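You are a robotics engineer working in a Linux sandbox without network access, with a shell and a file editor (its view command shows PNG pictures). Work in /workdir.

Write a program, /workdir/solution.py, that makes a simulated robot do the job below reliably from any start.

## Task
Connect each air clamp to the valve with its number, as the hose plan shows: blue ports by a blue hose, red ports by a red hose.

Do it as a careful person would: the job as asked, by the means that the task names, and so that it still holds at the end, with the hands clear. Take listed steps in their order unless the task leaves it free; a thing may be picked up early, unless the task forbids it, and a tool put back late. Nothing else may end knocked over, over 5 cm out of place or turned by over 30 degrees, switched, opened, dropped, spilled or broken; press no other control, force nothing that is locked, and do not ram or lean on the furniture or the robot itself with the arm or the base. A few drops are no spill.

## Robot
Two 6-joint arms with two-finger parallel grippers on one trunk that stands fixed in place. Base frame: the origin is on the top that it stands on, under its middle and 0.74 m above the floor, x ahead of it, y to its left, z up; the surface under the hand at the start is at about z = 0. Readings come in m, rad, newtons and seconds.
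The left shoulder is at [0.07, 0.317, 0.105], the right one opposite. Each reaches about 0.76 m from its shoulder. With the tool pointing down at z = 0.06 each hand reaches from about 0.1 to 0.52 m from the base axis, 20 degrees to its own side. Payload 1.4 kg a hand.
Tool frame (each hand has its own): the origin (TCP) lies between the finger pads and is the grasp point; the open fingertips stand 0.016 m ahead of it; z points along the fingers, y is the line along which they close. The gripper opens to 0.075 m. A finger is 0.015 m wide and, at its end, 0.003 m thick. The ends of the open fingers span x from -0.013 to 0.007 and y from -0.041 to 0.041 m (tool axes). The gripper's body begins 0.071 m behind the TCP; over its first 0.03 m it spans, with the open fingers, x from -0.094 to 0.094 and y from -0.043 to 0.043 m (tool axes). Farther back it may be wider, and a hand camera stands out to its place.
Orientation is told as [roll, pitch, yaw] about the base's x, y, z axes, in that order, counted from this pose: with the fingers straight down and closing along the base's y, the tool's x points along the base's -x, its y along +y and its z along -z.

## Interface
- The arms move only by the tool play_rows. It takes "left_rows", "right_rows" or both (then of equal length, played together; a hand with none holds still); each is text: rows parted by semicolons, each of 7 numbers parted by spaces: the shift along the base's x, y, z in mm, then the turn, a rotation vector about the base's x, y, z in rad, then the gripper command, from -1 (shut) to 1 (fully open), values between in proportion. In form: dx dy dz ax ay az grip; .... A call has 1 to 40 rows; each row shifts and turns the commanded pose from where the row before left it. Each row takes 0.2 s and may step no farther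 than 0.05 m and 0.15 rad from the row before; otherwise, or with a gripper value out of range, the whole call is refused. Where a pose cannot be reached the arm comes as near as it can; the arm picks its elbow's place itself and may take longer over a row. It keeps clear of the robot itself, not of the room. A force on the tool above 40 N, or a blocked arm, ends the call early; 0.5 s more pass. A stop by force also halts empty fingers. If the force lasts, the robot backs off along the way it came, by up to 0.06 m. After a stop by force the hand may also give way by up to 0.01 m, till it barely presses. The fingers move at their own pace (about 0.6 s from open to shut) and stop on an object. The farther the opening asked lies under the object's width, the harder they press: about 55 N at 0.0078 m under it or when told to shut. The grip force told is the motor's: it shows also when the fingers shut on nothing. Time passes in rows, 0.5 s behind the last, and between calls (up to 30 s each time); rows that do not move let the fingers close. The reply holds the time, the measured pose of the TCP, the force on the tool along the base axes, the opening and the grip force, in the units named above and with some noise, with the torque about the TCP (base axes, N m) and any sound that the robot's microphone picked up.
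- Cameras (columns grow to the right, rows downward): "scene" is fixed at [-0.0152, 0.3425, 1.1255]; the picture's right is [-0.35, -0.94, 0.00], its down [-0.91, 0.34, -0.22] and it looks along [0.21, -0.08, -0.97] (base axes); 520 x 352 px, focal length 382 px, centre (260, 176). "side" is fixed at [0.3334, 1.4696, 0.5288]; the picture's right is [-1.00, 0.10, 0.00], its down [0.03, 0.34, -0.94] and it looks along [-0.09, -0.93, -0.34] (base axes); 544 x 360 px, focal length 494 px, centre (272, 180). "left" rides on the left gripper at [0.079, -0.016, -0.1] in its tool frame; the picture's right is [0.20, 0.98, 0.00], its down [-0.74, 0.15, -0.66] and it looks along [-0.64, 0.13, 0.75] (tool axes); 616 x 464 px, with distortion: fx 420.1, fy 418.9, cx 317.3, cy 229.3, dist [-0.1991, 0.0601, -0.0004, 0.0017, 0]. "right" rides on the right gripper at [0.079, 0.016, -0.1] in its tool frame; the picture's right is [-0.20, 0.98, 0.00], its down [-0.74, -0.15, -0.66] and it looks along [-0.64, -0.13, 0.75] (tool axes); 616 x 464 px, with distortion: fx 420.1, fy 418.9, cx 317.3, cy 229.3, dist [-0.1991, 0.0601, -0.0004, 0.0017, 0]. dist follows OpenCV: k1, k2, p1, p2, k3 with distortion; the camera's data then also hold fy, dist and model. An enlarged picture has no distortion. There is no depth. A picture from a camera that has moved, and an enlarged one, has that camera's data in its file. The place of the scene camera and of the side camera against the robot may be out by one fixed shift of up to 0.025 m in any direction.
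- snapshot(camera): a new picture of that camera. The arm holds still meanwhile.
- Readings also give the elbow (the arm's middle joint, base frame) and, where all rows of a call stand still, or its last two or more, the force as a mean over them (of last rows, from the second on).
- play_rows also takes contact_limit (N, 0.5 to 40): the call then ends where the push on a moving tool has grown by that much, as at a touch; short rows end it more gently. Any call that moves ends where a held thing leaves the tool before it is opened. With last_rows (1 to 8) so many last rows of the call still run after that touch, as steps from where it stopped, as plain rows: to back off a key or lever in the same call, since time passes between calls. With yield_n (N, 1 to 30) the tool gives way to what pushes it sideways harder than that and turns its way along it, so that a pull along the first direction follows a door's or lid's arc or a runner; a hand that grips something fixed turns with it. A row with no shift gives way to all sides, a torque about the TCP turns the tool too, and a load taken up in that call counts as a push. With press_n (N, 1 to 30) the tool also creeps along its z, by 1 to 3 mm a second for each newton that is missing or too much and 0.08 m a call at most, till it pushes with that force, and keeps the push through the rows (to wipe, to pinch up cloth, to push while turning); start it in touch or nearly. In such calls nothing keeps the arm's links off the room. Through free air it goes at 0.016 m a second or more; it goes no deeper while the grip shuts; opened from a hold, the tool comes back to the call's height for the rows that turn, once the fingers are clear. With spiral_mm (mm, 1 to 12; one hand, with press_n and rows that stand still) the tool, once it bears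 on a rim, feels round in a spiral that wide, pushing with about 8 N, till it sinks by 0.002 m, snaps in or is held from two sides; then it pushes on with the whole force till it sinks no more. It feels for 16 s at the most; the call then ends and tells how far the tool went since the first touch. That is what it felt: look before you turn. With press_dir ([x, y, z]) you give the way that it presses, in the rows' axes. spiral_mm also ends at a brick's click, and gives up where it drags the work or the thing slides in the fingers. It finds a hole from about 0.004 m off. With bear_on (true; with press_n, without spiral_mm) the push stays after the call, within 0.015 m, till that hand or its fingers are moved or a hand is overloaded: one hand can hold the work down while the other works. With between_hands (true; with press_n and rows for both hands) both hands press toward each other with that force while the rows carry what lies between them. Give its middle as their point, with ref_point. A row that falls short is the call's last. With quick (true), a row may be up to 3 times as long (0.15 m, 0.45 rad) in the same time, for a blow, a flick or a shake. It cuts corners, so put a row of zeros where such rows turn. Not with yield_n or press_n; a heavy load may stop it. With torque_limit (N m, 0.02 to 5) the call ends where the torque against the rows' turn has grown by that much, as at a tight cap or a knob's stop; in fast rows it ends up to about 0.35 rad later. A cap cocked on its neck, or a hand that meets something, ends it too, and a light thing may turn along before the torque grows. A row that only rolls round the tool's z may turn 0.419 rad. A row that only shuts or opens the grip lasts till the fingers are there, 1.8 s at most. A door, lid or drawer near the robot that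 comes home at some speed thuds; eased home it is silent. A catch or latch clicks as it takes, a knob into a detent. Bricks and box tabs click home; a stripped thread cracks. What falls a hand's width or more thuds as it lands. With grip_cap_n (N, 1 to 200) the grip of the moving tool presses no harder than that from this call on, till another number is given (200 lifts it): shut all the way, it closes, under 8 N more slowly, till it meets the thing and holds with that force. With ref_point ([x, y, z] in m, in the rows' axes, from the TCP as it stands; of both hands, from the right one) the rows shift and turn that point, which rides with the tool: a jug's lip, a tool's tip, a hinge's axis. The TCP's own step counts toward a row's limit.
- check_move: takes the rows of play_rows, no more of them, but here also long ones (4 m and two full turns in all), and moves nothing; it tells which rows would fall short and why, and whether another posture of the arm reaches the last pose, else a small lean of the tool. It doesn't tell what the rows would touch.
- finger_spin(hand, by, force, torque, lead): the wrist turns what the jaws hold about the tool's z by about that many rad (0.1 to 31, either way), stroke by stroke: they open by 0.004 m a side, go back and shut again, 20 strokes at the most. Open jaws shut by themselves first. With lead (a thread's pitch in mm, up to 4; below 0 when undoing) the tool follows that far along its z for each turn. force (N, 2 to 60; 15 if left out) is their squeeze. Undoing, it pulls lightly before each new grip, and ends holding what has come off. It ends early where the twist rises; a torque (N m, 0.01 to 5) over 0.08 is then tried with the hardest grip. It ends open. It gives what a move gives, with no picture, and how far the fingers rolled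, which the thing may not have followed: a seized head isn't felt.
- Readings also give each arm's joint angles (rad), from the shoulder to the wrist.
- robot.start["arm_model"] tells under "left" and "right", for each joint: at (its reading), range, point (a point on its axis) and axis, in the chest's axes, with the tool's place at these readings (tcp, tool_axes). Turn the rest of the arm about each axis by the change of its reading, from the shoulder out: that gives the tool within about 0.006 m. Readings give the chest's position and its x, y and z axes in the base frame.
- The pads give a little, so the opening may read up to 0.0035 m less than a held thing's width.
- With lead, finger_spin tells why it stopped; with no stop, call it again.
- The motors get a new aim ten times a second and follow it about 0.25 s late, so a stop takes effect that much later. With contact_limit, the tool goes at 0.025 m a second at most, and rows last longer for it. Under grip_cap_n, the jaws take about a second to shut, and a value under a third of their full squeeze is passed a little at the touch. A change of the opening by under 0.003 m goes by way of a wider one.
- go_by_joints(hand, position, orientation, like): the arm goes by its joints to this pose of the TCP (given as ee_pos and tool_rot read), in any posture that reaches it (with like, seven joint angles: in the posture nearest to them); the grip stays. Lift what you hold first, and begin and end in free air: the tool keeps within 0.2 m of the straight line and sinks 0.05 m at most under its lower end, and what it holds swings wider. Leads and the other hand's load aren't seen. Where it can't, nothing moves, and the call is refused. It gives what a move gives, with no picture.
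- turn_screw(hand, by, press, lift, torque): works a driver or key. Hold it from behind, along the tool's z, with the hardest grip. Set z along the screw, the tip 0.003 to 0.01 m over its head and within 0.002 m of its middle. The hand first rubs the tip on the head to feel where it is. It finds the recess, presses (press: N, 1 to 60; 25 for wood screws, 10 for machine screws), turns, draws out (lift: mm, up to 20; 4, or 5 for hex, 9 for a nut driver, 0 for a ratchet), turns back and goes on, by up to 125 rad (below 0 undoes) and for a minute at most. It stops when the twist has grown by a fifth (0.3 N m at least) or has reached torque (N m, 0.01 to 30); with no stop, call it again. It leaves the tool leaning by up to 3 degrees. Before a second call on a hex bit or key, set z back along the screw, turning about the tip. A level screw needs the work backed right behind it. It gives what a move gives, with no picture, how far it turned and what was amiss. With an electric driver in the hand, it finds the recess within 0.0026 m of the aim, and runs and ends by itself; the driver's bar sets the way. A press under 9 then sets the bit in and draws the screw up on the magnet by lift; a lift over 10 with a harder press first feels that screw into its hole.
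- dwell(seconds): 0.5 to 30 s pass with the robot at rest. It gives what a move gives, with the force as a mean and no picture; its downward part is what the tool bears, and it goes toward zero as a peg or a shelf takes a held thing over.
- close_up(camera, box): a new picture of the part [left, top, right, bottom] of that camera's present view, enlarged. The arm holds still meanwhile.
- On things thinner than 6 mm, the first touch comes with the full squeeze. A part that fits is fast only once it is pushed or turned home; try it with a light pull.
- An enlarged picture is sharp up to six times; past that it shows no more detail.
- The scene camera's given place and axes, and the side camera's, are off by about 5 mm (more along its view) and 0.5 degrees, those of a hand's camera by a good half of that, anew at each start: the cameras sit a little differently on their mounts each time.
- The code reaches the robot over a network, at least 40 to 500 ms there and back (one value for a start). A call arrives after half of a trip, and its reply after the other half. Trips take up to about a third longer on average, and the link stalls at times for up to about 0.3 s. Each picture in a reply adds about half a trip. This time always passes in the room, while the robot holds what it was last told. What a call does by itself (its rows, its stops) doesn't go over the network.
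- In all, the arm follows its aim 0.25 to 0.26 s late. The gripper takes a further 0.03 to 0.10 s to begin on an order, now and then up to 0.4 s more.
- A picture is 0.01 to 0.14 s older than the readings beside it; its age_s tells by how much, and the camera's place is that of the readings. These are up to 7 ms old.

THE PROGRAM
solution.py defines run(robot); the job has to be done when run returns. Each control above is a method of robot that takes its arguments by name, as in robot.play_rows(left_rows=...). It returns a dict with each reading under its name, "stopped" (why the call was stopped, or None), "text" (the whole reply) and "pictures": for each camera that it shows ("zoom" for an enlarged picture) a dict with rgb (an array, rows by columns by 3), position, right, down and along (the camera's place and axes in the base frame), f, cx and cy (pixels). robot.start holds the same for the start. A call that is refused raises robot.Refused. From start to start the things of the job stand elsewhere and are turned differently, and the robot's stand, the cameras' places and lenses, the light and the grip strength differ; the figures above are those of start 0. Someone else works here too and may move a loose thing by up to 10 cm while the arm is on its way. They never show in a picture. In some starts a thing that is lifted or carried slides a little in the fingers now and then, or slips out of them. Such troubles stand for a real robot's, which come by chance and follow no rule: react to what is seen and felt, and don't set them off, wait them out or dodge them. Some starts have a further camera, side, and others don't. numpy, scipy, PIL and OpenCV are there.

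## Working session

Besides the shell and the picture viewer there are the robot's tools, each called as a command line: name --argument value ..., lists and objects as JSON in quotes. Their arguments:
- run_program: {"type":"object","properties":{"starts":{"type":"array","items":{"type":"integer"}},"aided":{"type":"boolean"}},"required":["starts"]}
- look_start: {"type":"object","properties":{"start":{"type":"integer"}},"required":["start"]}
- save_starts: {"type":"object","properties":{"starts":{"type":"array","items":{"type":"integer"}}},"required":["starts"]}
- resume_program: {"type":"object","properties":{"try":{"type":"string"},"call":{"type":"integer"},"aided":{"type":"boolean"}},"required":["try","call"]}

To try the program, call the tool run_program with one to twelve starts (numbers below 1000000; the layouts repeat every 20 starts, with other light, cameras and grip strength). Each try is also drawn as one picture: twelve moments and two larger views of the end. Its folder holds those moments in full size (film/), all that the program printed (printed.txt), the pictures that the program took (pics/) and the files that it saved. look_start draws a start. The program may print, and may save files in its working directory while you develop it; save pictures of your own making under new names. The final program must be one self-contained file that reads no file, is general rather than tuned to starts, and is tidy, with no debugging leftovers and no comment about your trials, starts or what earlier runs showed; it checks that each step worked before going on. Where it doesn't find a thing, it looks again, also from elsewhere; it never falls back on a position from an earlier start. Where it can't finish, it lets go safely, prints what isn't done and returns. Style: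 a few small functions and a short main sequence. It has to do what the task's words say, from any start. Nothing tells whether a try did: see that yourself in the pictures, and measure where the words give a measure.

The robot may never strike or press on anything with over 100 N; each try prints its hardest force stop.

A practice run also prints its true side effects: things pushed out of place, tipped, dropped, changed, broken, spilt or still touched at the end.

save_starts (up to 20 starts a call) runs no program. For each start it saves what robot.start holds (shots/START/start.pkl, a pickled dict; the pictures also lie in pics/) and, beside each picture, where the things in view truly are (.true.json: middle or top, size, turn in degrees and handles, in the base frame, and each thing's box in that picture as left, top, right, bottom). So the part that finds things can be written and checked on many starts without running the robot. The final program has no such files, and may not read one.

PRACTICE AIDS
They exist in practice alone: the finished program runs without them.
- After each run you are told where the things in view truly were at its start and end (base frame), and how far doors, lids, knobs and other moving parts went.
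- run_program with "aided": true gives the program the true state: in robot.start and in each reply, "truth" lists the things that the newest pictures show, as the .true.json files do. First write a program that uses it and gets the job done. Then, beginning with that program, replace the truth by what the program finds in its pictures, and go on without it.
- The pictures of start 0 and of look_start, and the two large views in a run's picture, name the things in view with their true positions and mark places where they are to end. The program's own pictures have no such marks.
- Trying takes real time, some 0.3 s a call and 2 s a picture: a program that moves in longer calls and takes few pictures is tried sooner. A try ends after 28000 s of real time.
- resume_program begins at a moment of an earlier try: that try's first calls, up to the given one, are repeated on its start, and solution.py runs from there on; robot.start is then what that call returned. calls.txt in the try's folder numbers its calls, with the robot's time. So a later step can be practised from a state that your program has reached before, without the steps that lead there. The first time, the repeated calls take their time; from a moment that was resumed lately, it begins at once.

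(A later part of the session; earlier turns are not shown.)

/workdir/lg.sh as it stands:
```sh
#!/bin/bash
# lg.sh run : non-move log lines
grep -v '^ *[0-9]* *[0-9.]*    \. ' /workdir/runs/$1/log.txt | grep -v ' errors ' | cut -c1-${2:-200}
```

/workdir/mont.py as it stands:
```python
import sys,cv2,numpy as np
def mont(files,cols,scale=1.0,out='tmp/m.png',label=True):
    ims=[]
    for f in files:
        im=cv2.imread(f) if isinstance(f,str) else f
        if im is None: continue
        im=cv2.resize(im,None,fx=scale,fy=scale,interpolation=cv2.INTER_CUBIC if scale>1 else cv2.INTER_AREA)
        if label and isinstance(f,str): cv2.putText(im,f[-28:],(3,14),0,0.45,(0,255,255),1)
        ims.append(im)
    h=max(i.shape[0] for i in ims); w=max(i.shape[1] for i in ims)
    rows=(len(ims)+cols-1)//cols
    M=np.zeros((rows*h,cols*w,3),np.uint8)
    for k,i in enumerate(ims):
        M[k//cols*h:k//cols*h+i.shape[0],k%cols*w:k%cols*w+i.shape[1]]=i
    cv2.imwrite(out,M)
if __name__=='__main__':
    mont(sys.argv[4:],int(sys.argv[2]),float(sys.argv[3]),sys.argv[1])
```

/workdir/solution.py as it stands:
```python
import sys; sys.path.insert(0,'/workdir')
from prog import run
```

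```bash
cd /workdir && ./lg.sh 018_start0 170; ./lg.sh 018_start15 170; python3 mont.py tmp/m.png 4 0.62 $(ls runs/018_start0/dbg/*.jpg | grep -v survey | head -16)
```

```text
  12   23.6 gain [1.04 1.   1.  ] [40.6 39.6 36.6]
  12   23.6 ===== ('valve', 1, 'red')
  14   28.8 survey 4 [([-24.0, 252.0, 8.0], -102), ([-63.0, 261.0, 8.0], -105), ([156.0, 294.0, 8.0], -86), ([118.0, 303.0, 8.0], -103)]
  16   35.9 lying [156.6 287.5  12.5] [-0.22 -0.97  0.05] 0.66 TRUE [0.511, 0.532, 0.007] yaw 165.0 tilt 90 | true-mine [-4.39 -1.02 -3.33] mine -193/93
  18   39.1 touch [-0.02 -0.55 -3.97] 19.11
  21   41.9 held [ 1.67 -0.66  7.37] phi 113.85 out -0.25 support 0.76 TRUE [0.514, 0.532, 0.044] yaw 166.0 tilt 90 | true-mine [-2.2   0.84 -3.08] mine -193/91
  25   50.9 pivot [ 0.07 -9.07 -3.43]
  29   53.9 held [ 1.55 -0.5   7.47] phi 114.19 out -0.67 support 0.64 TRUE [0.459, 0.414, 0.088] yaw -153.0 tilt 107 | true-mine [-3.84  2.29 -3.53] mine -179/109
  33   63.0 pivot [-1.12 -7.73 -3.14]
  37   65.8 held [ 1.6  -0.54  7.37] phi 114.05 out -0.68 support 0.65 TRUE [0.462, 0.412, 0.089] yaw -153.0 tilt 107 | true-mine [-3.97  1.95 -3.94] mine -179/108
  41   74.7 pivot [-0.33 -6.39 -3.52]
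  45   77.0 held [ 1.44 -1.02  1.32] phi 97.84 out -0.24 support 0.49 TRUE [0.461, 0.413, 0.091] yaw -149.0 tilt 110 | true-mine [-4.53  3.21 -6.56] mine -180/92
  45   77.0 FAILED ('valve', 1, 'red') the plug did not turn upright
  51   84.7 ===== ('valve', 1, 'red')
  55   90.3 survey 4 [([-21.0, 250.0, 8.0], -100), ([89.0, 257.0, 8.0], -51), ([108.0, 262.0, 8.0], -79), ([-61.0, 260.0, 8.0], -106)]
  57   94.9 lying [107.  258.4   9.1] [ 0.51 -0.86  0.03] 0.82 TRUE [0.466, 0.503, 0.007] yaw -150.0 tilt 90 | true-mine [-4.43 -1.88  0.25] mine -150/91
  59   98.4 touch [ 1.73 -0.98  1.45] 20.40
  62  101.1 held [-2.7  0.5 14.1] phi 64.04 out 0.67 support 0.76 TRUE [0.467, 0.503, 0.043] yaw -150.0 tilt 90 | true-mine [-2.82 -1.84  3.67] mine -150/86
  66  109.1 pivot [ 0.67 -3.75 -1.7 ]
  70  112.0 held [-3.4 -0.2 12.5] phi 3.52 out 0.08 support 0.53 TRUE [0.46, 0.411, 0.084] yaw 119.0 tilt 1 | true-mine [-3.78 -0.72  0.21] mine 20/1
  72  117.1 held [-1.05 -0.55  9.88] phi 1.45 out 0.75 support 0.49 TRUE [0.501, 0.344, 0.089] yaw 25.0 tilt 1 | true-mine [ 0.81 -3.8  -2.45] mine -77/5
  72  117.1 ring ('valve', 1, 'red') [-1.    2.42  1.58] 0.92
  74  119.4 above [-4.7 -1.9 14.9]
  75  136.5 pressed [-2.21  0.24 -9.72] True
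  78  138.9 in ('valve', 1, 'red') TRUE [0.5, 0.346, 0.055] yaw 25.0 tilt 2 | true-mine [ 0.14 -4.31 -2.45] mine -68/2
  79  140.0 ===== ('clamp', 1, 'red')
  81  144.9 survey 3 [([154.0, 197.0, 8.0], 146), ([-21.0, 252.0, 8.0], -100), ([-61.0, 257.0, 8.0], -106)]
  83  151.4 lying [154.  196.7  15.4] [-0.82  0.57 -0.06] 0.34 TRUE [0.502, 0.448, 0.014] yaw -6.0 tilt 58 | true-mine [-6.57 -4.29  1.5 ] mine 55/87
  85  154.4 touch [-1.2  -0.39  4.92] 31.05
  88  157.2 held [10.1 -0.5  5.7] phi 81.25 out -0.81 support 0.62 TRUE [0.501, 0.448, 0.051] yaw -18.0 tilt 57 | true-mine [ 1.58 -8.5  -2.59] mine 56/63
  92  167.8 pivot [ 1.7   7.63 -0.71]
  96  170.7 held [ 4.6  0.4 13.1] phi 54.48 out 0.40 support 0.67 TRUE [0.364, 0.466, 0.081] yaw 90.0 tilt 50 | true-mine [-2.21 -1.81  1.75] mine -181/51
 100  178.0 pivot [-0.02  3.96 -1.41]
 104  180.9 held [ 2.8 -0.2 14.7] phi 35.33 out 2.07 support 0.46 TRUE [0.366, 0.464, 0.084] yaw 90.0 tilt 31 | true-mine [-2.78 -1.09  1.3 ] mine -184/32
 108  188.5 pivot [ 1.77  2.06 -2.36]
 112  191.4 held [ 1.9  0.2 15.3] phi 29.37 out 0.57 support 0.47 TRUE [0.365, 0.464, 0.083] yaw 90.0 tilt 25 | true-mine [-2.85 -1.24  0.61] mine -182/26
 114  195.9 held [ 1.2  0.3 16.3] phi 31.54 out -0.41 support 0.50 TRUE [0.368, 0.408, 0.084] yaw 1.0 tilt 1 | true-mine [-2.6  -3.74  3.37] mine -258/3
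 114  195.9 ring ('clamp', 1, 'red') [-1.49  1.07  0.19] 0.92
 116  198.3 above [-0.51  0.13  3.47]
 117  215.8 pressed [ 3.42 -2.73 -1.28] False
 122  220.7 FAILED ('clamp', 1, 'red') the plug did not click in
 128  230.6 ===== ('clamp', 1, 'red')
 132  235.6 survey 3 [([7.0, 241.0, 8.0], -93), ([-22.0, 251.0, 8.0], -102), ([-61.0, 260.0, 8.0], -106)]
 134  240.3 lying [  4.3 236.8  10.3] [-0.09 -0.99 -0.09] 0.84 TRUE [0.362, 0.482, 0.008] yaw 6.0 tilt 84 | true-mine [-1.72 -0.82  0.78] mine -185/85
 136  243.8 touch [-1.28 -1.58 -1.84] 18.85
 139  246.7 held [-0.15  0.1   8.71] phi 69.17 out 0.04 support 0.83 TRUE [0.363, 0.483, 0.046] yaw 6.0 tilt 83 | true-mine [-1.93 -1.13  0.52] mine -185/83
 143  254.6 pivot [ 0.09 -2.   -0.13]
 147  257.5 held [-1.35 -0.12  8.93] phi 15.45 out 0.87 support 0.54 TRUE [0.366, 0.469, 0.082] yaw 70.0 tilt 14 | true-mine [-2.32 -1.2   0.68] mine -185/11
 149  262.5 held [-4.1  0.8 12.7] phi 18.53 out -0.17 support 0.54 TRUE [0.368, 0.408, 0.082] yaw -19.0 tilt 4 | true-mine [-4.84 -3.73  4.26] mine 87/4
 149  262.5 ring ('clamp', 1, 'red') [-1.7   0.76  0.57] 0.91
 151  264.9 above [-0.17  0.69  3.4 ]
 152  269.8 pressed [  1.1   1.5 -15.9] True
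 155  271.7 in ('clamp', 1, 'red') TRUE [0.365, 0.41, 0.055] yaw -18.0 tilt 1 | true-mine [-4.52 -3.55  4.56] mine -70/1
  12   24.6 gain [0.99 1.   1.  ] [31.4 29.3 26.9]
  12   24.6 ===== ('valve', 1, 'red')
  14   29.9 survey 4 [([-51.0, 277.0, 8.0], -89), ([-11.0, 278.0, 8.0], -88), ([137.0, 283.0, 8.0], -67), ([174.0, 299.0, 8.0], -65)]
  16   38.0 lying [175.5 296.6   8.8] [ 0.41 -0.91  0.01] 0.74 TRUE [0.533, 0.539, 0.007] yaw -156.0 tilt 90 | true-mine [-4.58  4.98 -2.33] mine -157/91
  18   41.9 touch [ 0.39 -2.23  3.36] 22.67
  21   45.0 held [ 0.6  0.1 12.9] phi 80.53 out -0.20 support 0.77 TRUE [0.534, 0.539, 0.047] yaw -156.0 tilt 90 | true-mine [-3.46  6.68 -2.59] mine -156/91
  25   54.8 pivot [ 1.21 -1.87 -2.46]
  29   57.5 held [-5.3 -0.3 16.5] phi 24.47 out 1.70 support 0.47 TRUE [0.46, 0.416, 0.085] yaw 151.0 tilt 22 | true-mine [-2.12  6.57 -1.52] mine -185/20
  31   62.9 held [-8.5  0.4 22.5] phi 21.46 out -2.87 support 0.37 TRUE [0.501, 0.342, 0.078] yaw 60.0 tilt 3 | true-mine [-5.57  3.93  2.84] mine -141/3
  31   62.9 ring ('valve', 1, 'red') [-1.14  1.89  1.42] 0.85
  33   65.5 above [-0.19  0.28  3.07]
  34   83.3 pressed [ 1.54 -2.84 -6.41] False
  39   88.8 FAILED ('valve', 1, 'red') the plug did not click in
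  45   99.2 ===== ('valve', 1, 'red')
  49  104.6 survey 4 [([105.0, 250.0, 8.0], -71), ([124.0, 253.0, 8.0], -60), ([-51.0, 276.0, 8.0], -89), ([-14.0, 276.0, 8.0], -86)]
  51  108.9 lying [123.6 249.3   7.2] [ 0.68 -0.73 -0.06] 0.65 TRUE [0.484, 0.494, 0.007] yaw -138.0 tilt 90 | true-mine [-2.86  5.46 -0.23] mine -138/87
  53  112.5 touch [6.23 0.33 4.25] 21.66
  56  115.6 held [-2.6  0.2 13.7] phi 71.82 out -0.73 support 0.81 TRUE [0.486, 0.495, 0.042] yaw -137.0 tilt 90 | true-mine [-3.9   5.84 -1.65] mine -137/90
  60  126.1 FAILED ('valve', 1, 'red') the plug slipped out of the fingers
  62  126.1 ===== ('valve', 1, 'red')
  64  129.7 survey 4 [([94.0, 167.0, 20.0], -52), ([99.0, 203.0, 8.0], -5), ([-48.0, 274.0, 8.0], -115), ([-8.0, 275.0, 8.0], -89)]
  66  135.8 lying [ 94.7 202.9   9.1] [ 0.99 -0.11  0.02] 0.63 TRUE [0.459, 0.449, 0.007] yaw 86.0 tilt 92 | true-mine [-0.48  2.43 -2.6 ] mine -97/91
  68  139.2 touch [ 0.2 -0.8 10.2] 30.17
  69  141.2 FAILED ('valve', 1, 'red') the fingers did not close on the plug
```

View /workdir/tmp/m.png

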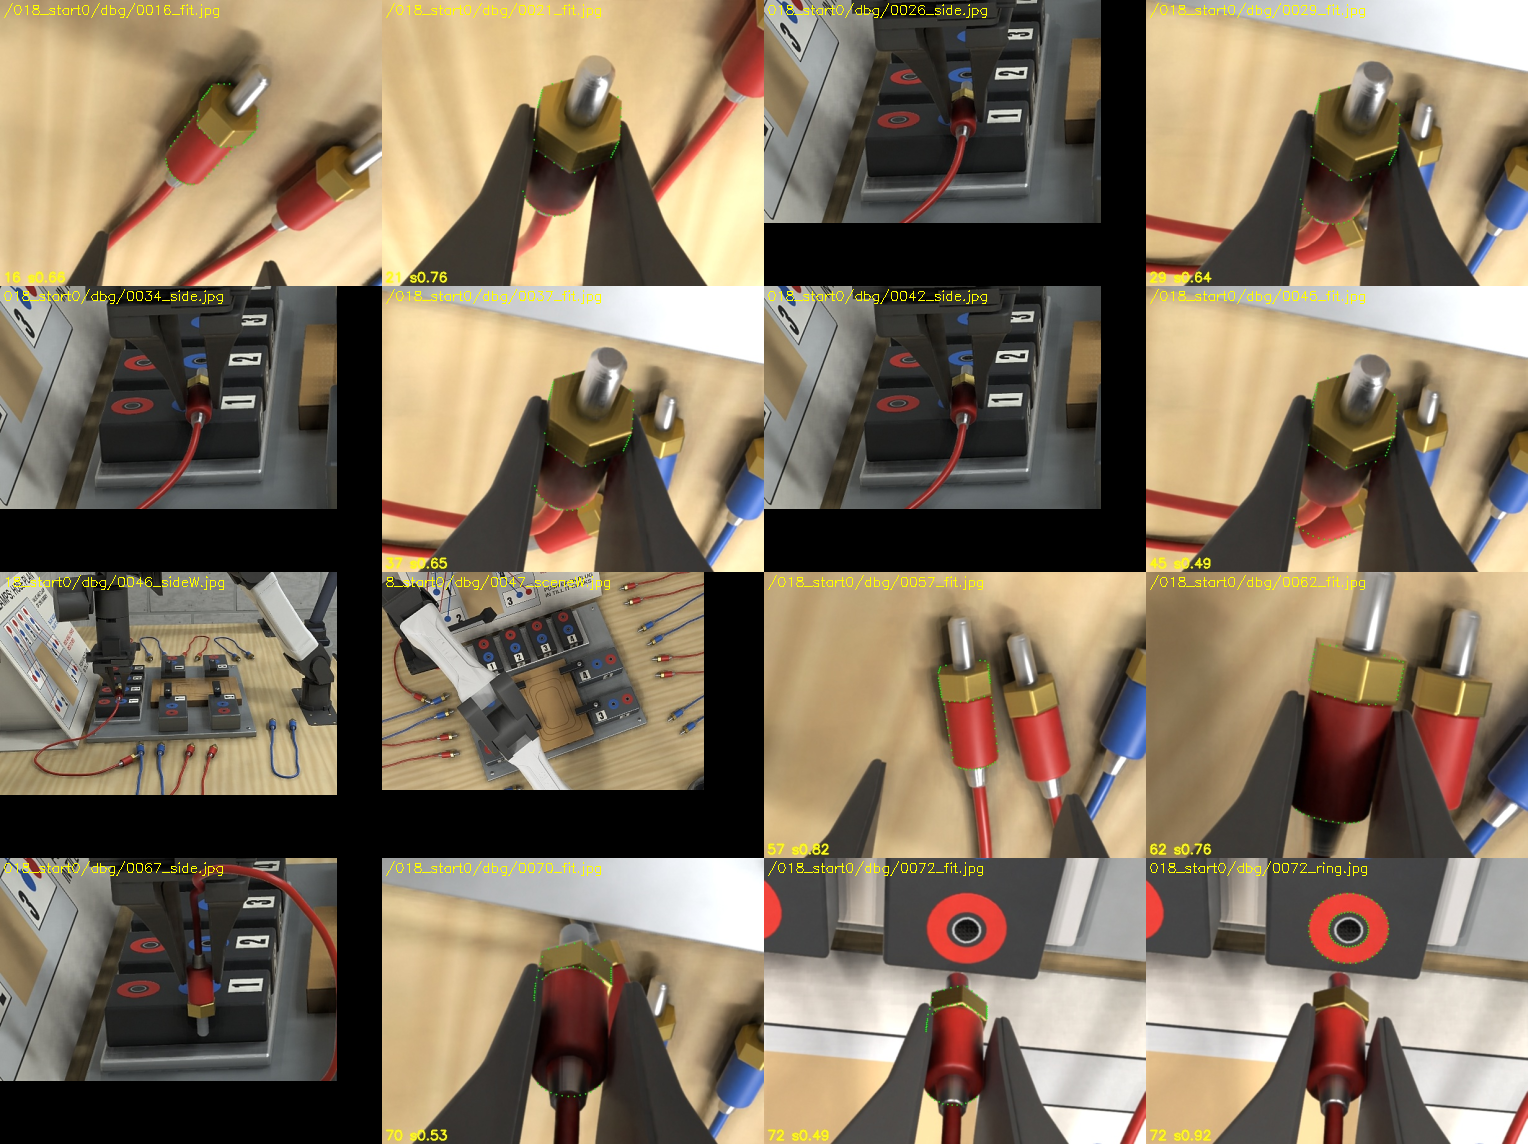

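```bash
cd /workdir && ls runs/018_start0/film | head -30; python3 mont.py tmp/m.png 3 0.85 runs/018_start0/dbg/*W.jpg runs/018_start15/dbg/*sceneW.jpg; grep -n -A8 '^ 116 \|^  74 ' runs/018_start0/log.txt | cut -c1-420 | grep press_n;  sed -n '/^  57 /,/^  60 /p' runs/018_start15/log.txt | cut -c1-250
```

```text
00_0s.png
01_24s.png
02_42s.png
03_53s.png
04_70s.png
05_87s.png
06_107s.png
07_145s.png
08_174s.png
09_196s.png
10_242s.png
11_274s.png
80-  75  136.5    . 2 p [138.3  99.   75.6] h175 b-3 F [-5.1, -1.0, 0.4] w14.2 g55 {'press_n': 25, 'spiral_mm': 5, 'press_dir': [0, 0, -1]} stopped in row 2 (left hand): it sank and bears again, or is held from two sides; the commanded pose is now the measured one the left tool went since the first touch: [0.0019, 0.0026, -0.0126] | heard: snap | stopped in row 2 (left hand): it sank and bears again, or is held from 
127- 117  215.8    . 2 p [  3.1 156.4  87.1] h179 b-33 F [0.6, 2.5, 4.5] w12.4 g55 {'press_n': 25, 'spiral_mm': 5, 'press_dir': [0, 0, -1]}  the left tool went since the first touch: [0.002, -0.0027, 0.0]
  57  119.4    . 12 p [106.3 150.8  59.3] h270 b-20 F [0.5, 0.2, -0.1] w14.2 g23   
  58  121.0    . 4 p [104.2 136.1  55.4] h270 b-22 F [-1.7, 1.4, -1.8] w14.2 g23   
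  59  122.5    . 1 p [104.3 136.2  55.6] h270 b-22 F [-0.6, 1.1, -1.3] w15.0 g8 {'grip_cap_n': 4}  
  60  126.1    . 9 p [105.5 113.8  73.2] h270 b-5 F [-0.9, -0.6, 0.0] w0.0 g0  stopped in row 9 (left hand): the held thing left the tool; the commanded pose is now the measured one stopped in row 9 (left hand): the held thing left the tool; the comm
```

View /workdir/tmp/m.png

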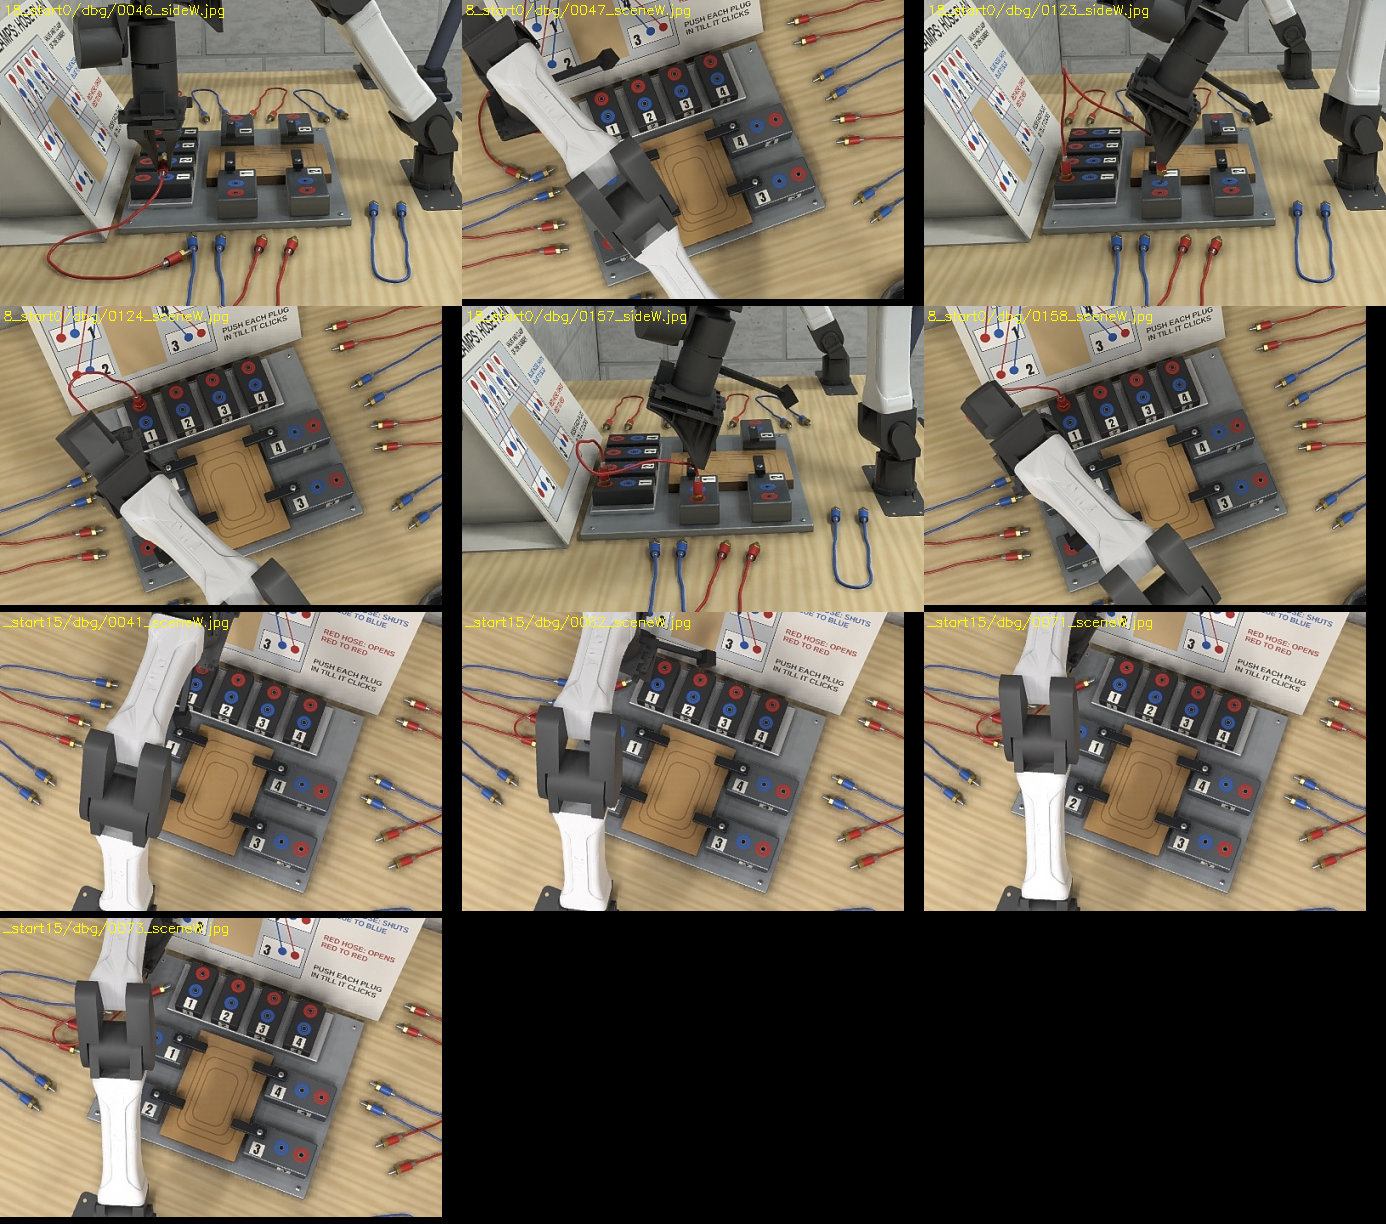

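```bash
cd /workdir && sed -n '/^  71 /,/^  77 /p' runs/018_start0/log.txt | cut -c1-330;  sed -n '/^  89 /,/^  92 /p' runs/018_start0/log.txt | cut -c1-200; sed -n '/^ 140 /,/^ 154 /p' runs/018_start0/log.txt | cut -c1-200; python3 -c "
import pickle,numpy as np
st=pickle.load(open('shots/0/start.pkl','rb')); print(np.degrees(st['arm_model']['left']['range']).round())"
```

```text
  71  117.1    . 16 p [138.1  96.4 110.1] h175 b-6 F [-4.6, -0.3, -1.3] w14.2 g55   left hand out of reach, approached as far as the arm can: row 16 (row 16: joint 4 at its end (1 is at the shoulder); short by 0.009 m and 0.052 rad)
  72  117.1 held [-1.05 -0.55  9.88] phi 1.45 out 0.75 support 0.49 TRUE [0.501, 0.344, 0.089] yaw 25.0 tilt 1 | true-mine [ 0.81 -3.8  -2.45] mine -77/5
  72  117.1 ring ('valve', 1, 'red') [-1.    2.42  1.58] 0.92
  73  118.5    . 1 p [138.2  96.9 105.6] h175 b-5 F [-2.4, -0.3, -1.2] w14.2 g55   left hand out of reach, approached as far as the arm can: row 1 (row 1: joint 4 at its end (1 is at the shoulder); short by 0.016 m and 0.07 rad)
  74  119.4    . 1 p [137.   96.7 100.3] h175 b-4 F [1.3, -0.5, 0.5] w14.2 g55   left hand out of reach, approached as far as the arm can: row 1 (row 1: joint 4 at its end (1 is at the shoulder); short by 0.012 m and 0.052 rad)
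  74  119.4 above [-4.7 -1.9 14.9]
  75  136.5    . 2 p [138.3  99.   75.6] h175 b-3 F [-5.1, -1.0, 0.4] w14.2 g55 {'press_n': 25, 'spiral_mm': 5, 'press_dir': [0, 0, -1]} stopped in row 2 (left hand): it sank and bears again, or is held from two sides; the commanded pose is now the measured one the left tool went since the first touch: [0.0019, 0.0026, -0.0126] 
  75  136.5 pressed [-2.21  0.24 -9.72] True
  76  137.4    . 1 p [138.5  98.9  76.1] h175 b-3 F [-4.6, -0.8, -3.2] w14.2 g55   
  77  138.9    . 1 p [138.6  99.   76.3] h175 b-3 F [-1.3, 0.0, 0.5] w24.2 g0   
  89  162.4    . 20 p [  8.9 224.6  51.7] h270 b-19 F [1.2, 0.3, 0.0] w13.4 g23   
  90  163.9    . 4 p [  9.8 208.3  47.7] h270 b-20 F [0.9, 2.5, 0.6] w13.4 g22   
  91  164.7    . 1 p [  9.9 208.2  47.6] h270 b-20 F [1.3, 1.2, -0.2] w13.7 g8 {'grip_cap_n': 4}  
  92  167.8    . 12 p [ 11.2 202.2  68. ] h270 b-9 F [-1.1, 2.2, 0.8] w13.2 g5   
 140  249.7    . 9 p [  9.9 211.   55.2] h270 b-20 F [0.3, 0.3, 1.5] w14.8 g21   
 141  251.1    . 4 p [ 10.2 198.5  51.3] h270 b-22 F [0.1, 2.8, 0.1] w14.8 g22   
 142  252.0    . 1 p [ 10.5 198.6  51.8] h270 b-22 F [-1.7, 0.4, 0.1] w14.7 g8 {'grip_cap_n': 4}  
 143  254.6    . 10 p [ 10.2 182.2  70.2] h271 b-7 F [-1.4, 0.5, -1.5] w14.7 g4   
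 143  254.6 pivot [ 0.09 -2.   -0.13]
 145  256.2    . 1 p [ 10.4 182.   70.3] h270 b-7 F [0.8, 3.0, 1.7] w13.6 g55 {'grip_cap_n': 200}  
 146  257.5    . 3 p [  8.4 217.   99. ] h270 b-4 F [-2.7, -1.2, -1.2] w13.6 g55   
 147  257.5 held [-1.35 -0.12  8.93] phi 15.45 out 0.87 support 0.54 TRUE [0.366, 0.469, 0.082] yaw 70.0 tilt 14 | true-mine [-2.32 -1.2   0.68] mine -185/11
 148  262.5    . 16 p [  6.3 158.4  98. ] h180 b-15 F [2.0, 1.1, -0.4] w13.8 g55   
 149  262.5 held [-4.1  0.8 12.7] phi 18.53 out -0.17 support 0.54 TRUE [0.368, 0.408, 0.082] yaw -19.0 tilt 4 | true-mine [-4.84 -3.73  4.26] mine 87/4
 149  262.5 ring ('clamp', 1, 'red') [-1.7   0.76  0.57] 0.91
 150  264.0    . 1 p [  0.4 160.6  89.5] h180 b-18 F [1.1, 1.2, 0.7] w13.8 g55   
 151  264.9    . 1 p [  0.2 160.7  88.7] h180 b-18 F [0.7, 0.2, -0.6] w13.8 g55   
 151  264.9 above [-0.17  0.69  3.4 ]
 152  269.8    . 2 p [  0.4 161.1  69.2] h180 b-20 F [-1.6, -1.4, 4.5] w13.8 g55 {'press_n': 25, 'spiral_mm': 5, 'press_dir': [0, 0, -1]} stopped in row 2 (left hand): it sank and bears again, or is h
 152  269.8 pressed [  1.1   1.5 -15.9] True
 153  270.6    . 1 p [  0.7 161.3  70. ] h180 b-20 F [-1.6, -0.4, -1.5] w13.8 g56   
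 154  271.7    . 1 p [  1.4 160.2  70. ] h180 b-20 F [-1.0, -0.4, -0.4] w23.7 g0   
[[-148.  173.]
 [ -88.  118.]
 [   0.    0.]
 [   2.  175.]
 [ -88.   88.]
 [   2.  178.]
 [-118.  118.]]
```

```bash
cd /workdir && ls && cat build.sh && cat src/a_core.py
```

```text
__pycache__
ba.py
ba2.py
ba3.py
build.sh
cal.py
cal2.py
dev.py
kin.py
last.sh
lg.sh
lib.py
limit.txt
mont.py
pf.py
pics
prog.py
runs
sag.py
sag2.py
shots
solution.py
src
start0
t1.py
t2.py
t3.py
t4.py
t5.py
t6.py
t7.py
t8.py
t9.py
tmp
#!/bin/bash
# build.sh [final]
cd /workdir
cat src/*.py > prog.py
if [ "$1" = final ]; then grep -v '#D$' prog.py > solution.py
else (echo "import sys; sys.path.insert(0,'/workdir')"; echo "from ${1:-prog} import run") > solution.py; fi
python3 -c "import prog"
"""Connects the four air clamps to their valves, with the left arm and its hand camera.

A plug is picked up lying down, turned upright between the fingers against the wall of a clamp,
and pushed into its port till it clicks. Places are in the fixture's frame: the origin is on the
table under its middle, x points to the valves. Lengths are in metres, angles in radians.
"""
from collections import namedtuple
from itertools import combinations

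import cv2
import numpy as np
from scipy import ndimage
from scipy.optimize import least_squares
from scipy.spatial.transform import Rotation
import dev  #D

X, Y, UP = np.eye(3)
DEG = np.pi / 180

# The fixture: its ports, the outer walls of the clamps, and its solids (x range, |y| range, top).
TOP, CLAMP_WALL, VALVE_WALL = 0.044, 0.179, 0.12
PORTS = {}
for n, (clamp_x, clamp_side) in enumerate([(0.01, 1), (-0.09, 1), (-0.09, -1), (0.01, -1)], 1):
    for tone, valve_x, clamp_y in (("blue", 0.111, 0.127), ("red", 0.144, 0.16)):
        PORTS["valve", n, tone] = np.array([valve_x, (2.5 - n) * 0.064, TOP])
        PORTS["clamp", n, tone] = np.array([clamp_x, clamp_side * clamp_y, TOP])
SOLIDS = [(-0.15, 0.17, 0, 0.19, 0.012), (-0.135, 0.055, 0, 0.065, 0.032), (0.074, 0.158, 0, VALVE_WALL, TOP),
          (-0.019, 0.034, 0.073, CLAMP_WALL, TOP), (-0.119, -0.065, 0.073, CLAMP_WALL, TOP),
          (0.012, 0.028, 0.04, 0.097, 0.062), (-0.088, -0.072, 0.04, 0.097, 0.062)]

# A plug: half the length and the radius of its sleeve, its nut, and its tip from the sleeve's middle.
SLEEVE, SLEEVE_R, NUT, NUT_R, TIP = 0.01, 0.0066, 0.007, 0.0075, 0.03

# The hand, in tool axes: the middle of the pads, the open fingertips, and points on its hull.
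PAD = np.array([0.001, 0, 0.011])
FINGERTIPS = np.array([[0.007, -0.0392, 0.0157], [0.007, 0.0392, 0.0157]])
HULL = np.array([(x, y * width, z) for y in (-1, 0, 1) for x, width, z in [
    (-0.025, 0.02, 0), (-0.047, 0.028, -0.016), (-0.07, 0.036, -0.033), (-0.094, 0.043, -0.05), (0.007, 0.028, -0.02),
    (0.01, 0.04, -0.05), (0.03, 0.043, -0.071), (0.075, 0.038, -0.08), (0.11, 0.038, -0.11), (-0.06, 0.043, -0.13)]])

UPRIGHT = 16 * DEG
LOOKOUTS = [(0.11, 0.27), (-0.12, 0.24), (-0.22, 0.15), (0, 0.3), (0.1, 0.1), (-0.06, 0.1), (0.22, 0.34), (0.05, 0.42), (-0.15, 0.38)]
ORDER = [(n, colour, kinds) for far, near in ((1, 2), (4, 3)) for n, colour, kinds in (
    (far, "red", ("valve", "clamp")), (far, "blue", ("valve", "clamp")), (near, "blue", ("clamp", "valve")), (near, "red", ("clamp", "valve")))]

PAINT, BRASS = False, True
Plug = namedtuple("Plug", "colour centre axis")


class Failed(Exception):
    """A step did not work."""


def unit(v):
    return v / np.linalg.norm(v, axis=-1, keepdims=True)


def dot(a, b):
    return (a * b).sum(-1)


def wrap(angle):
    return (angle + np.pi) % (2 * np.pi) - np.pi


def azimuth(v):
    return np.arctan2(v[..., 1], v[..., 0])


def turn(axis, angle=1.0):
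    return Rotation.from_rotvec(np.asarray(angle)[..., None] * axis).as_matrix()


def attitude(heading, lean=0.0, tilt=0.0):
    """Tool axes with the camera's side toward heading, the fingers leaning that way and tilted across it."""
    heading, lean, tilt = np.broadcast_arrays(heading, lean, tilt)
    return turn(UP, heading - np.pi) @ turn(X, tilt) @ turn(Y, lean) @ np.diag([-1.0, 1, -1])


def height(points, margin=0.0):
    """How high the fixture and the hose plan behind it stand at these places."""
    x, y = points[..., 0], np.abs(points[..., 1])
    top = np.clip(1.3 * (x + margin - 0.18), 0, 0.23) * (y < 0.215 + margin)
    for x0, x1, y0, y1, z in SOLIDS:
        top = np.maximum(top, z * ((x > x0 - margin) & (x < x1 + margin) & (y > y0 - margin) & (y < y1 + margin)))
    return top


def clearance(p, R):
    """The least height of the hand's hull over what stands under it."""
    hull = p[..., None, :] + HULL @ np.swapaxes(R, -1, -2)
    return (hull[..., 2] - height(hull, 0.01)).min(-1)


def reading(reply):
    return np.array(reply["left_ee_pos"]), Rotation.from_euler("xyz", reply["left_tool_rot"]).as_matrix() * [-1, 1, -1]


class Chain:
    """Closed-form kinematics of the left arm, in the base frame."""

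    def __init__(self, start):
        model, chest = start["arm_model"]["left"], np.array(start["chest position"])
        self.at, self.range, point, axis = (np.delete(model[k], 2, 0) for k in ("at", "range", "point", "axis"))
        self.point, self.axis = P, A = point + chest, unit(axis)
        self.tcp, self.R = model["tcp"] + chest, Rotation.from_matrix(np.transpose(model["tool_axes"])).as_matrix()
        wrist = P[4] + A[4] * dot(P[5] - P[4], A[4])
        self.wrist = (wrist - self.tcp) @ self.R
        self.link = dot(P[3] - wrist, A[4]), dot(P[3] - wrist, np.cross(A[4], A[3]))
        self.lengths = np.linalg.norm(P[2] - P[1]), np.linalg.norm(P[3] - P[2])
        self.zero = np.zeros(6)
        self.zero = self.at - self.joints(self.tcp, self.R)[0]

    def joints(self, p, R):
        """Joint angles for tool poses, and how far these keep from the ends of the arm's range."""
        wrist, x, z = p + R @ self.wrist, R[..., 0], R[..., 2]
        out = unit((wrist - self.point[0]) * [1, 1, 0])
        side = np.cross(UP, out)
        yaw_axis = unit(np.cross(z, side))
        forearm_end = wrist + self.link[0] * yaw_axis + self.link[1] * np.cross(yaw_axis, side)
        r = dot(forearm_end - self.point[0], out) - np.linalg.norm((self.point[1] - self.point[0])[:2])
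        h, (a, b) = forearm_end[..., 2] - self.point[1, 2], self.lengths
        stretch = (r * r + h * h - a * a - b * b) / (2 * a * b)
        elbow = np.arccos(stretch.clip(-1, 1))
        upper = np.arctan2(r, h) - np.arctan2(b * np.sin(elbow), a + b * np.cos(elbow))
        q = self.zero + np.stack([azimuth(out) * self.axis[0, 2], upper, elbow,
                                  np.arctan2(-yaw_axis[..., 2], dot(yaw_axis, out)) - upper - elbow,
                                  np.arcsin(dot(z, side).clip(-1, 1)),
                                  np.arctan2(dot(np.cross(z, yaw_axis), x), -dot(yaw_axis, x))], -1)
        return q, np.minimum(np.minimum(q - self.range[:, 0], self.range[:, 1] - q).min(-1), 0.98 - stretch)

    def pose(self, q):
        p, R = self.tcp, self.R
        for i in range(5, -1, -1):
            T = turn(self.axis[i], q[..., i] - self.at[i])
            p, R = self.point[i] + (T @ (p - self.point[i])[..., None])[..., 0], T @ R
        return p, R


class View:
    """A picture of the hand camera, with the camera's place and axes."""

    def __init__(self, picture, eye, axes):
        self.picture, self.rgb, self.eye, self.axes = picture, picture["rgb"], eye, axes
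        self.focal = np.array([picture["f"], picture.get("fy", picture["f"])])
        self.centre = np.array([picture["cx"], picture["cy"]])

    def project(self, points):
        local = (points - self.eye) @ self.axes
        xy = (local[..., :2] / np.maximum(local[..., 2:], 1e-3)).clip(-2, 2)
        k1, k2, p1, p2 = self.picture.get("dist", np.zeros(4))[:4]
        r2, shear = dot(xy, xy)[..., None], np.array([p2, p1])
        return (xy * (1 + k1 * r2 + k2 * r2 * r2 + 2 * dot(xy, shear)[..., None]) + r2 * shear) * self.focal + self.centre

    def colours(self, pixels):
        return cv2.remap(self.rgb, pixels.astype(np.float32), None, cv2.INTER_LINEAR)

    def patch(self, middle, half, step, across=X, down=Y):
        """The picture laid on a square in space: its colours and the places that they belong to."""
        s = np.arange(-half, half + step / 2, step)
        places = middle + s[None, :, None] * across + s[:, None, None] * down
        return self.colours(self.project(places)), places

    def along_ray(self, point, z):
        """The place at height z that is seen in line with point."""
        return self.eye + (point - self.eye) * (z - self.eye[2]) / (point[2] - self.eye[2])


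class Arm:
    """The left arm. Its errors are six joint offsets, its camera's turn and shift, and the fixture's place and turn."""

    def __init__(self, robot):
        self.robot, self.chain, self.errors, self.gain = robot, Chain(robot.start), np.zeros(16), np.ones(3, np.float32)
        self.opening, self.holding, self.rings, self.tips, self.filled = 0.075, 0, [], None, set()
        p, R = reading(robot.start)
        self.camera = camera = robot.start["pictures"]["left"]
        self.mount = (camera["position"] - p) @ R, R.T @ np.stack([camera[k] for k in ("right", "down", "along")], 1)
        self.note(robot.start)

    def note(self, reply):
        self.q, self.width = self.chain.joints(*reading(reply))[0], reply["left_gripper_width"]
        return reply

    def pose(self, q=None, errors=None):
        """The tool's true place and axes."""
        q, errors = self.q if q is None else q, self.errors if errors is None else errors
        (p, R), T = self.chain.pose(q + errors[:6]), turn(UP, errors[15])
        return (p - errors[12:15]) @ T, T.T @ R

    def joints(self, p, R):
        T = turn(UP, self.errors[15])
        q, margin = self.chain.joints(p @ T.T + self.errors[12:15], T @ R)
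        return q - self.errors[:6], margin

    @property
    def shoulder(self):
        return (self.chain.point[0] - self.errors[12:15]) @ turn(UP, self.errors[15])

    def lens(self, errors=None):
        """The camera's true place and axes on the tool."""
        errors = self.errors if errors is None else errors
        return self.mount[0] + errors[9:12], turn(errors[6:9]) @ self.mount[1]

    def view(self, picture, q=None, errors=None):
        (p, R), (eye, axes) = self.pose(q, errors), self.lens(errors)
        return View(picture, p + R @ eye, R @ axes)

    def look(self, points=None):
        """A new picture, enlarged round the points if there are any."""
        if points is None:
            reply = self.robot.snapshot(camera="left")
        else:
            size, pixels = np.array(self.camera["rgb"].shape[1::-1]), self.view(self.camera).project(points)
            half = size / 2 * np.clip((np.ptp(pixels, axis=0) / size).max(), 1 / 4, 1)
            middle = np.clip((pixels.max(0) + pixels.min(0)) / 2, half, size - half)
            reply = self.robot.close_up(camera="left", box=[int(v) for v in (*(middle - half), *(middle + half))])
        picture = reply["pictures"]["left" if points is None else "zoom"]
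        dev.seen(self, reply)  #D
        return self.view(dict(picture, rgb=cv2.GaussianBlur(picture["rgb"] * self.gain, (0, 0), 0.8 if points is not None else 0.4)))

    def play(self, rows, **options):
        grip = self.opening / 0.0375 - 1
        text = ";".join(" ".join(f"{v:.4f}" for v in (*row, grip)) for row in rows)
        reply = self.note(self.robot.play_rows(left_rows=text, **options))
        dev.played(self, rows, options, reply)  #D
        if self.width < self.holding / 2:
            self.holding = 0
            raise Failed("the plug slipped out of the fingers")
        return reply

    def grip(self, opening, **options):
        self.opening, self.holding = opening, self.holding * (opening == 0)
        return self.play(np.zeros((1, 6)), **options)

    def follow(self, stops, step=0.04, **options):
        """Goes by the joints through these postures."""
        path = [self.q]
        for q in stops:
            p, R = self.chain.pose(np.linspace(path[-1], q, 21))
            effort = max(np.linalg.norm(np.diff(p, axis=0), axis=1).max() / step,
                         Rotation.from_matrix(R[1:] @ R[:-1].transpose(0, 2, 1)).magnitude().max() / 0.14)
            path += list(np.linspace(path[-1], q, int(20 * effort) + 2)[1:])
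        p, R = self.chain.pose(np.array(path))
        rows = np.c_[np.diff(p, axis=0) * 1000, Rotation.from_matrix(R[1:] @ R[:-1].transpose(0, 2, 1)).as_rotvec()]
        for first in range(0, len(rows), 40):
            reply = self.play(rows[first:first + 40], **options)
            if reply["stopped"]:
                break
        return reply

    def move(self, p, R, **options):
        return self.follow([self.joints(p, R)[0]], **options)

    def shift(self, by, **options):
        p, R = self.pose()
        return self.move(p + by, R, **options)

    def raised(self, p, R, level):
        """The posture over this pose at the given level, with the fingers leaning as little more as the arm needs."""
        rise, lean = (v.ravel() for v in np.meshgrid(np.linspace(max(level - p[2], 0), 0, 6), np.arange(0, 50, 5) * DEG))
        side = np.cross(UP, unit((p - self.shoulder) * [1, 1, 0]))
        q, margin = self.joints(p + rise[:, None] * UP, turn(side, -lean) @ R)
        return q[np.argmin(lean - 20 * rise + 100 * np.maximum(0.05 - margin, 0))]

    def travel(self, p, R, level=0.14, **options):
        """Goes up to the level, across, and down to the pose."""
        stops = [self.raised(*self.pose(), level), self.raised(p, R, level), self.joints(p, R)[0]]
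        if self.follow(stops, **options)["stopped"]:
            raise Failed("the arm was stopped on its way")

    def choose(self, p, R, cost, room=0.005):
        """The cheapest of these poses that the arm can take with room round the hand, or None."""
        q, margin = self.joints(p, R)
        aloof = np.linalg.norm((p + R @ self.mount[0] - self.shoulder)[:, :2], axis=1) > 0.11
        cost = np.where((margin > 0.05) & aloof & (clearance(p, R) > room), cost + 0.02 / np.maximum(margin, 0.05), np.inf)
        return (p[cost.argmin()], R[cost.argmin()]) if cost.min() < np.inf else None

    def look_at(self, place, distance=0.3, heading=None, lean=None):
        """Brings the camera over the place, looking as steeply as it can unless an attitude is wanted."""
        headings, leans, tilts = DEG * np.mgrid[0:360:15, -30:41:10, -30:31:15].reshape(3, -1)
        R, (eye, axes) = attitude(headings, leans, tilts), self.lens()
        ray = R @ axes @ unit(np.array([0, -0.2, 1]))
        p = place - distance * ray - R @ eye
        cost = 3 * ray[:, 2] + 0.1 * np.abs(self.joints(p, R)[0] - self.q).max(1) + 100 * np.maximum(0.12 - p[:, 2], 0)
        if heading is not None:
            cost += 5 * (np.abs(wrap(headings - heading)) + np.abs(leans - lean) + np.abs(tilts))
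        pose = self.choose(p, R, cost, 0.04)
        if pose:
            self.travel(*pose)
        return self.look()
```

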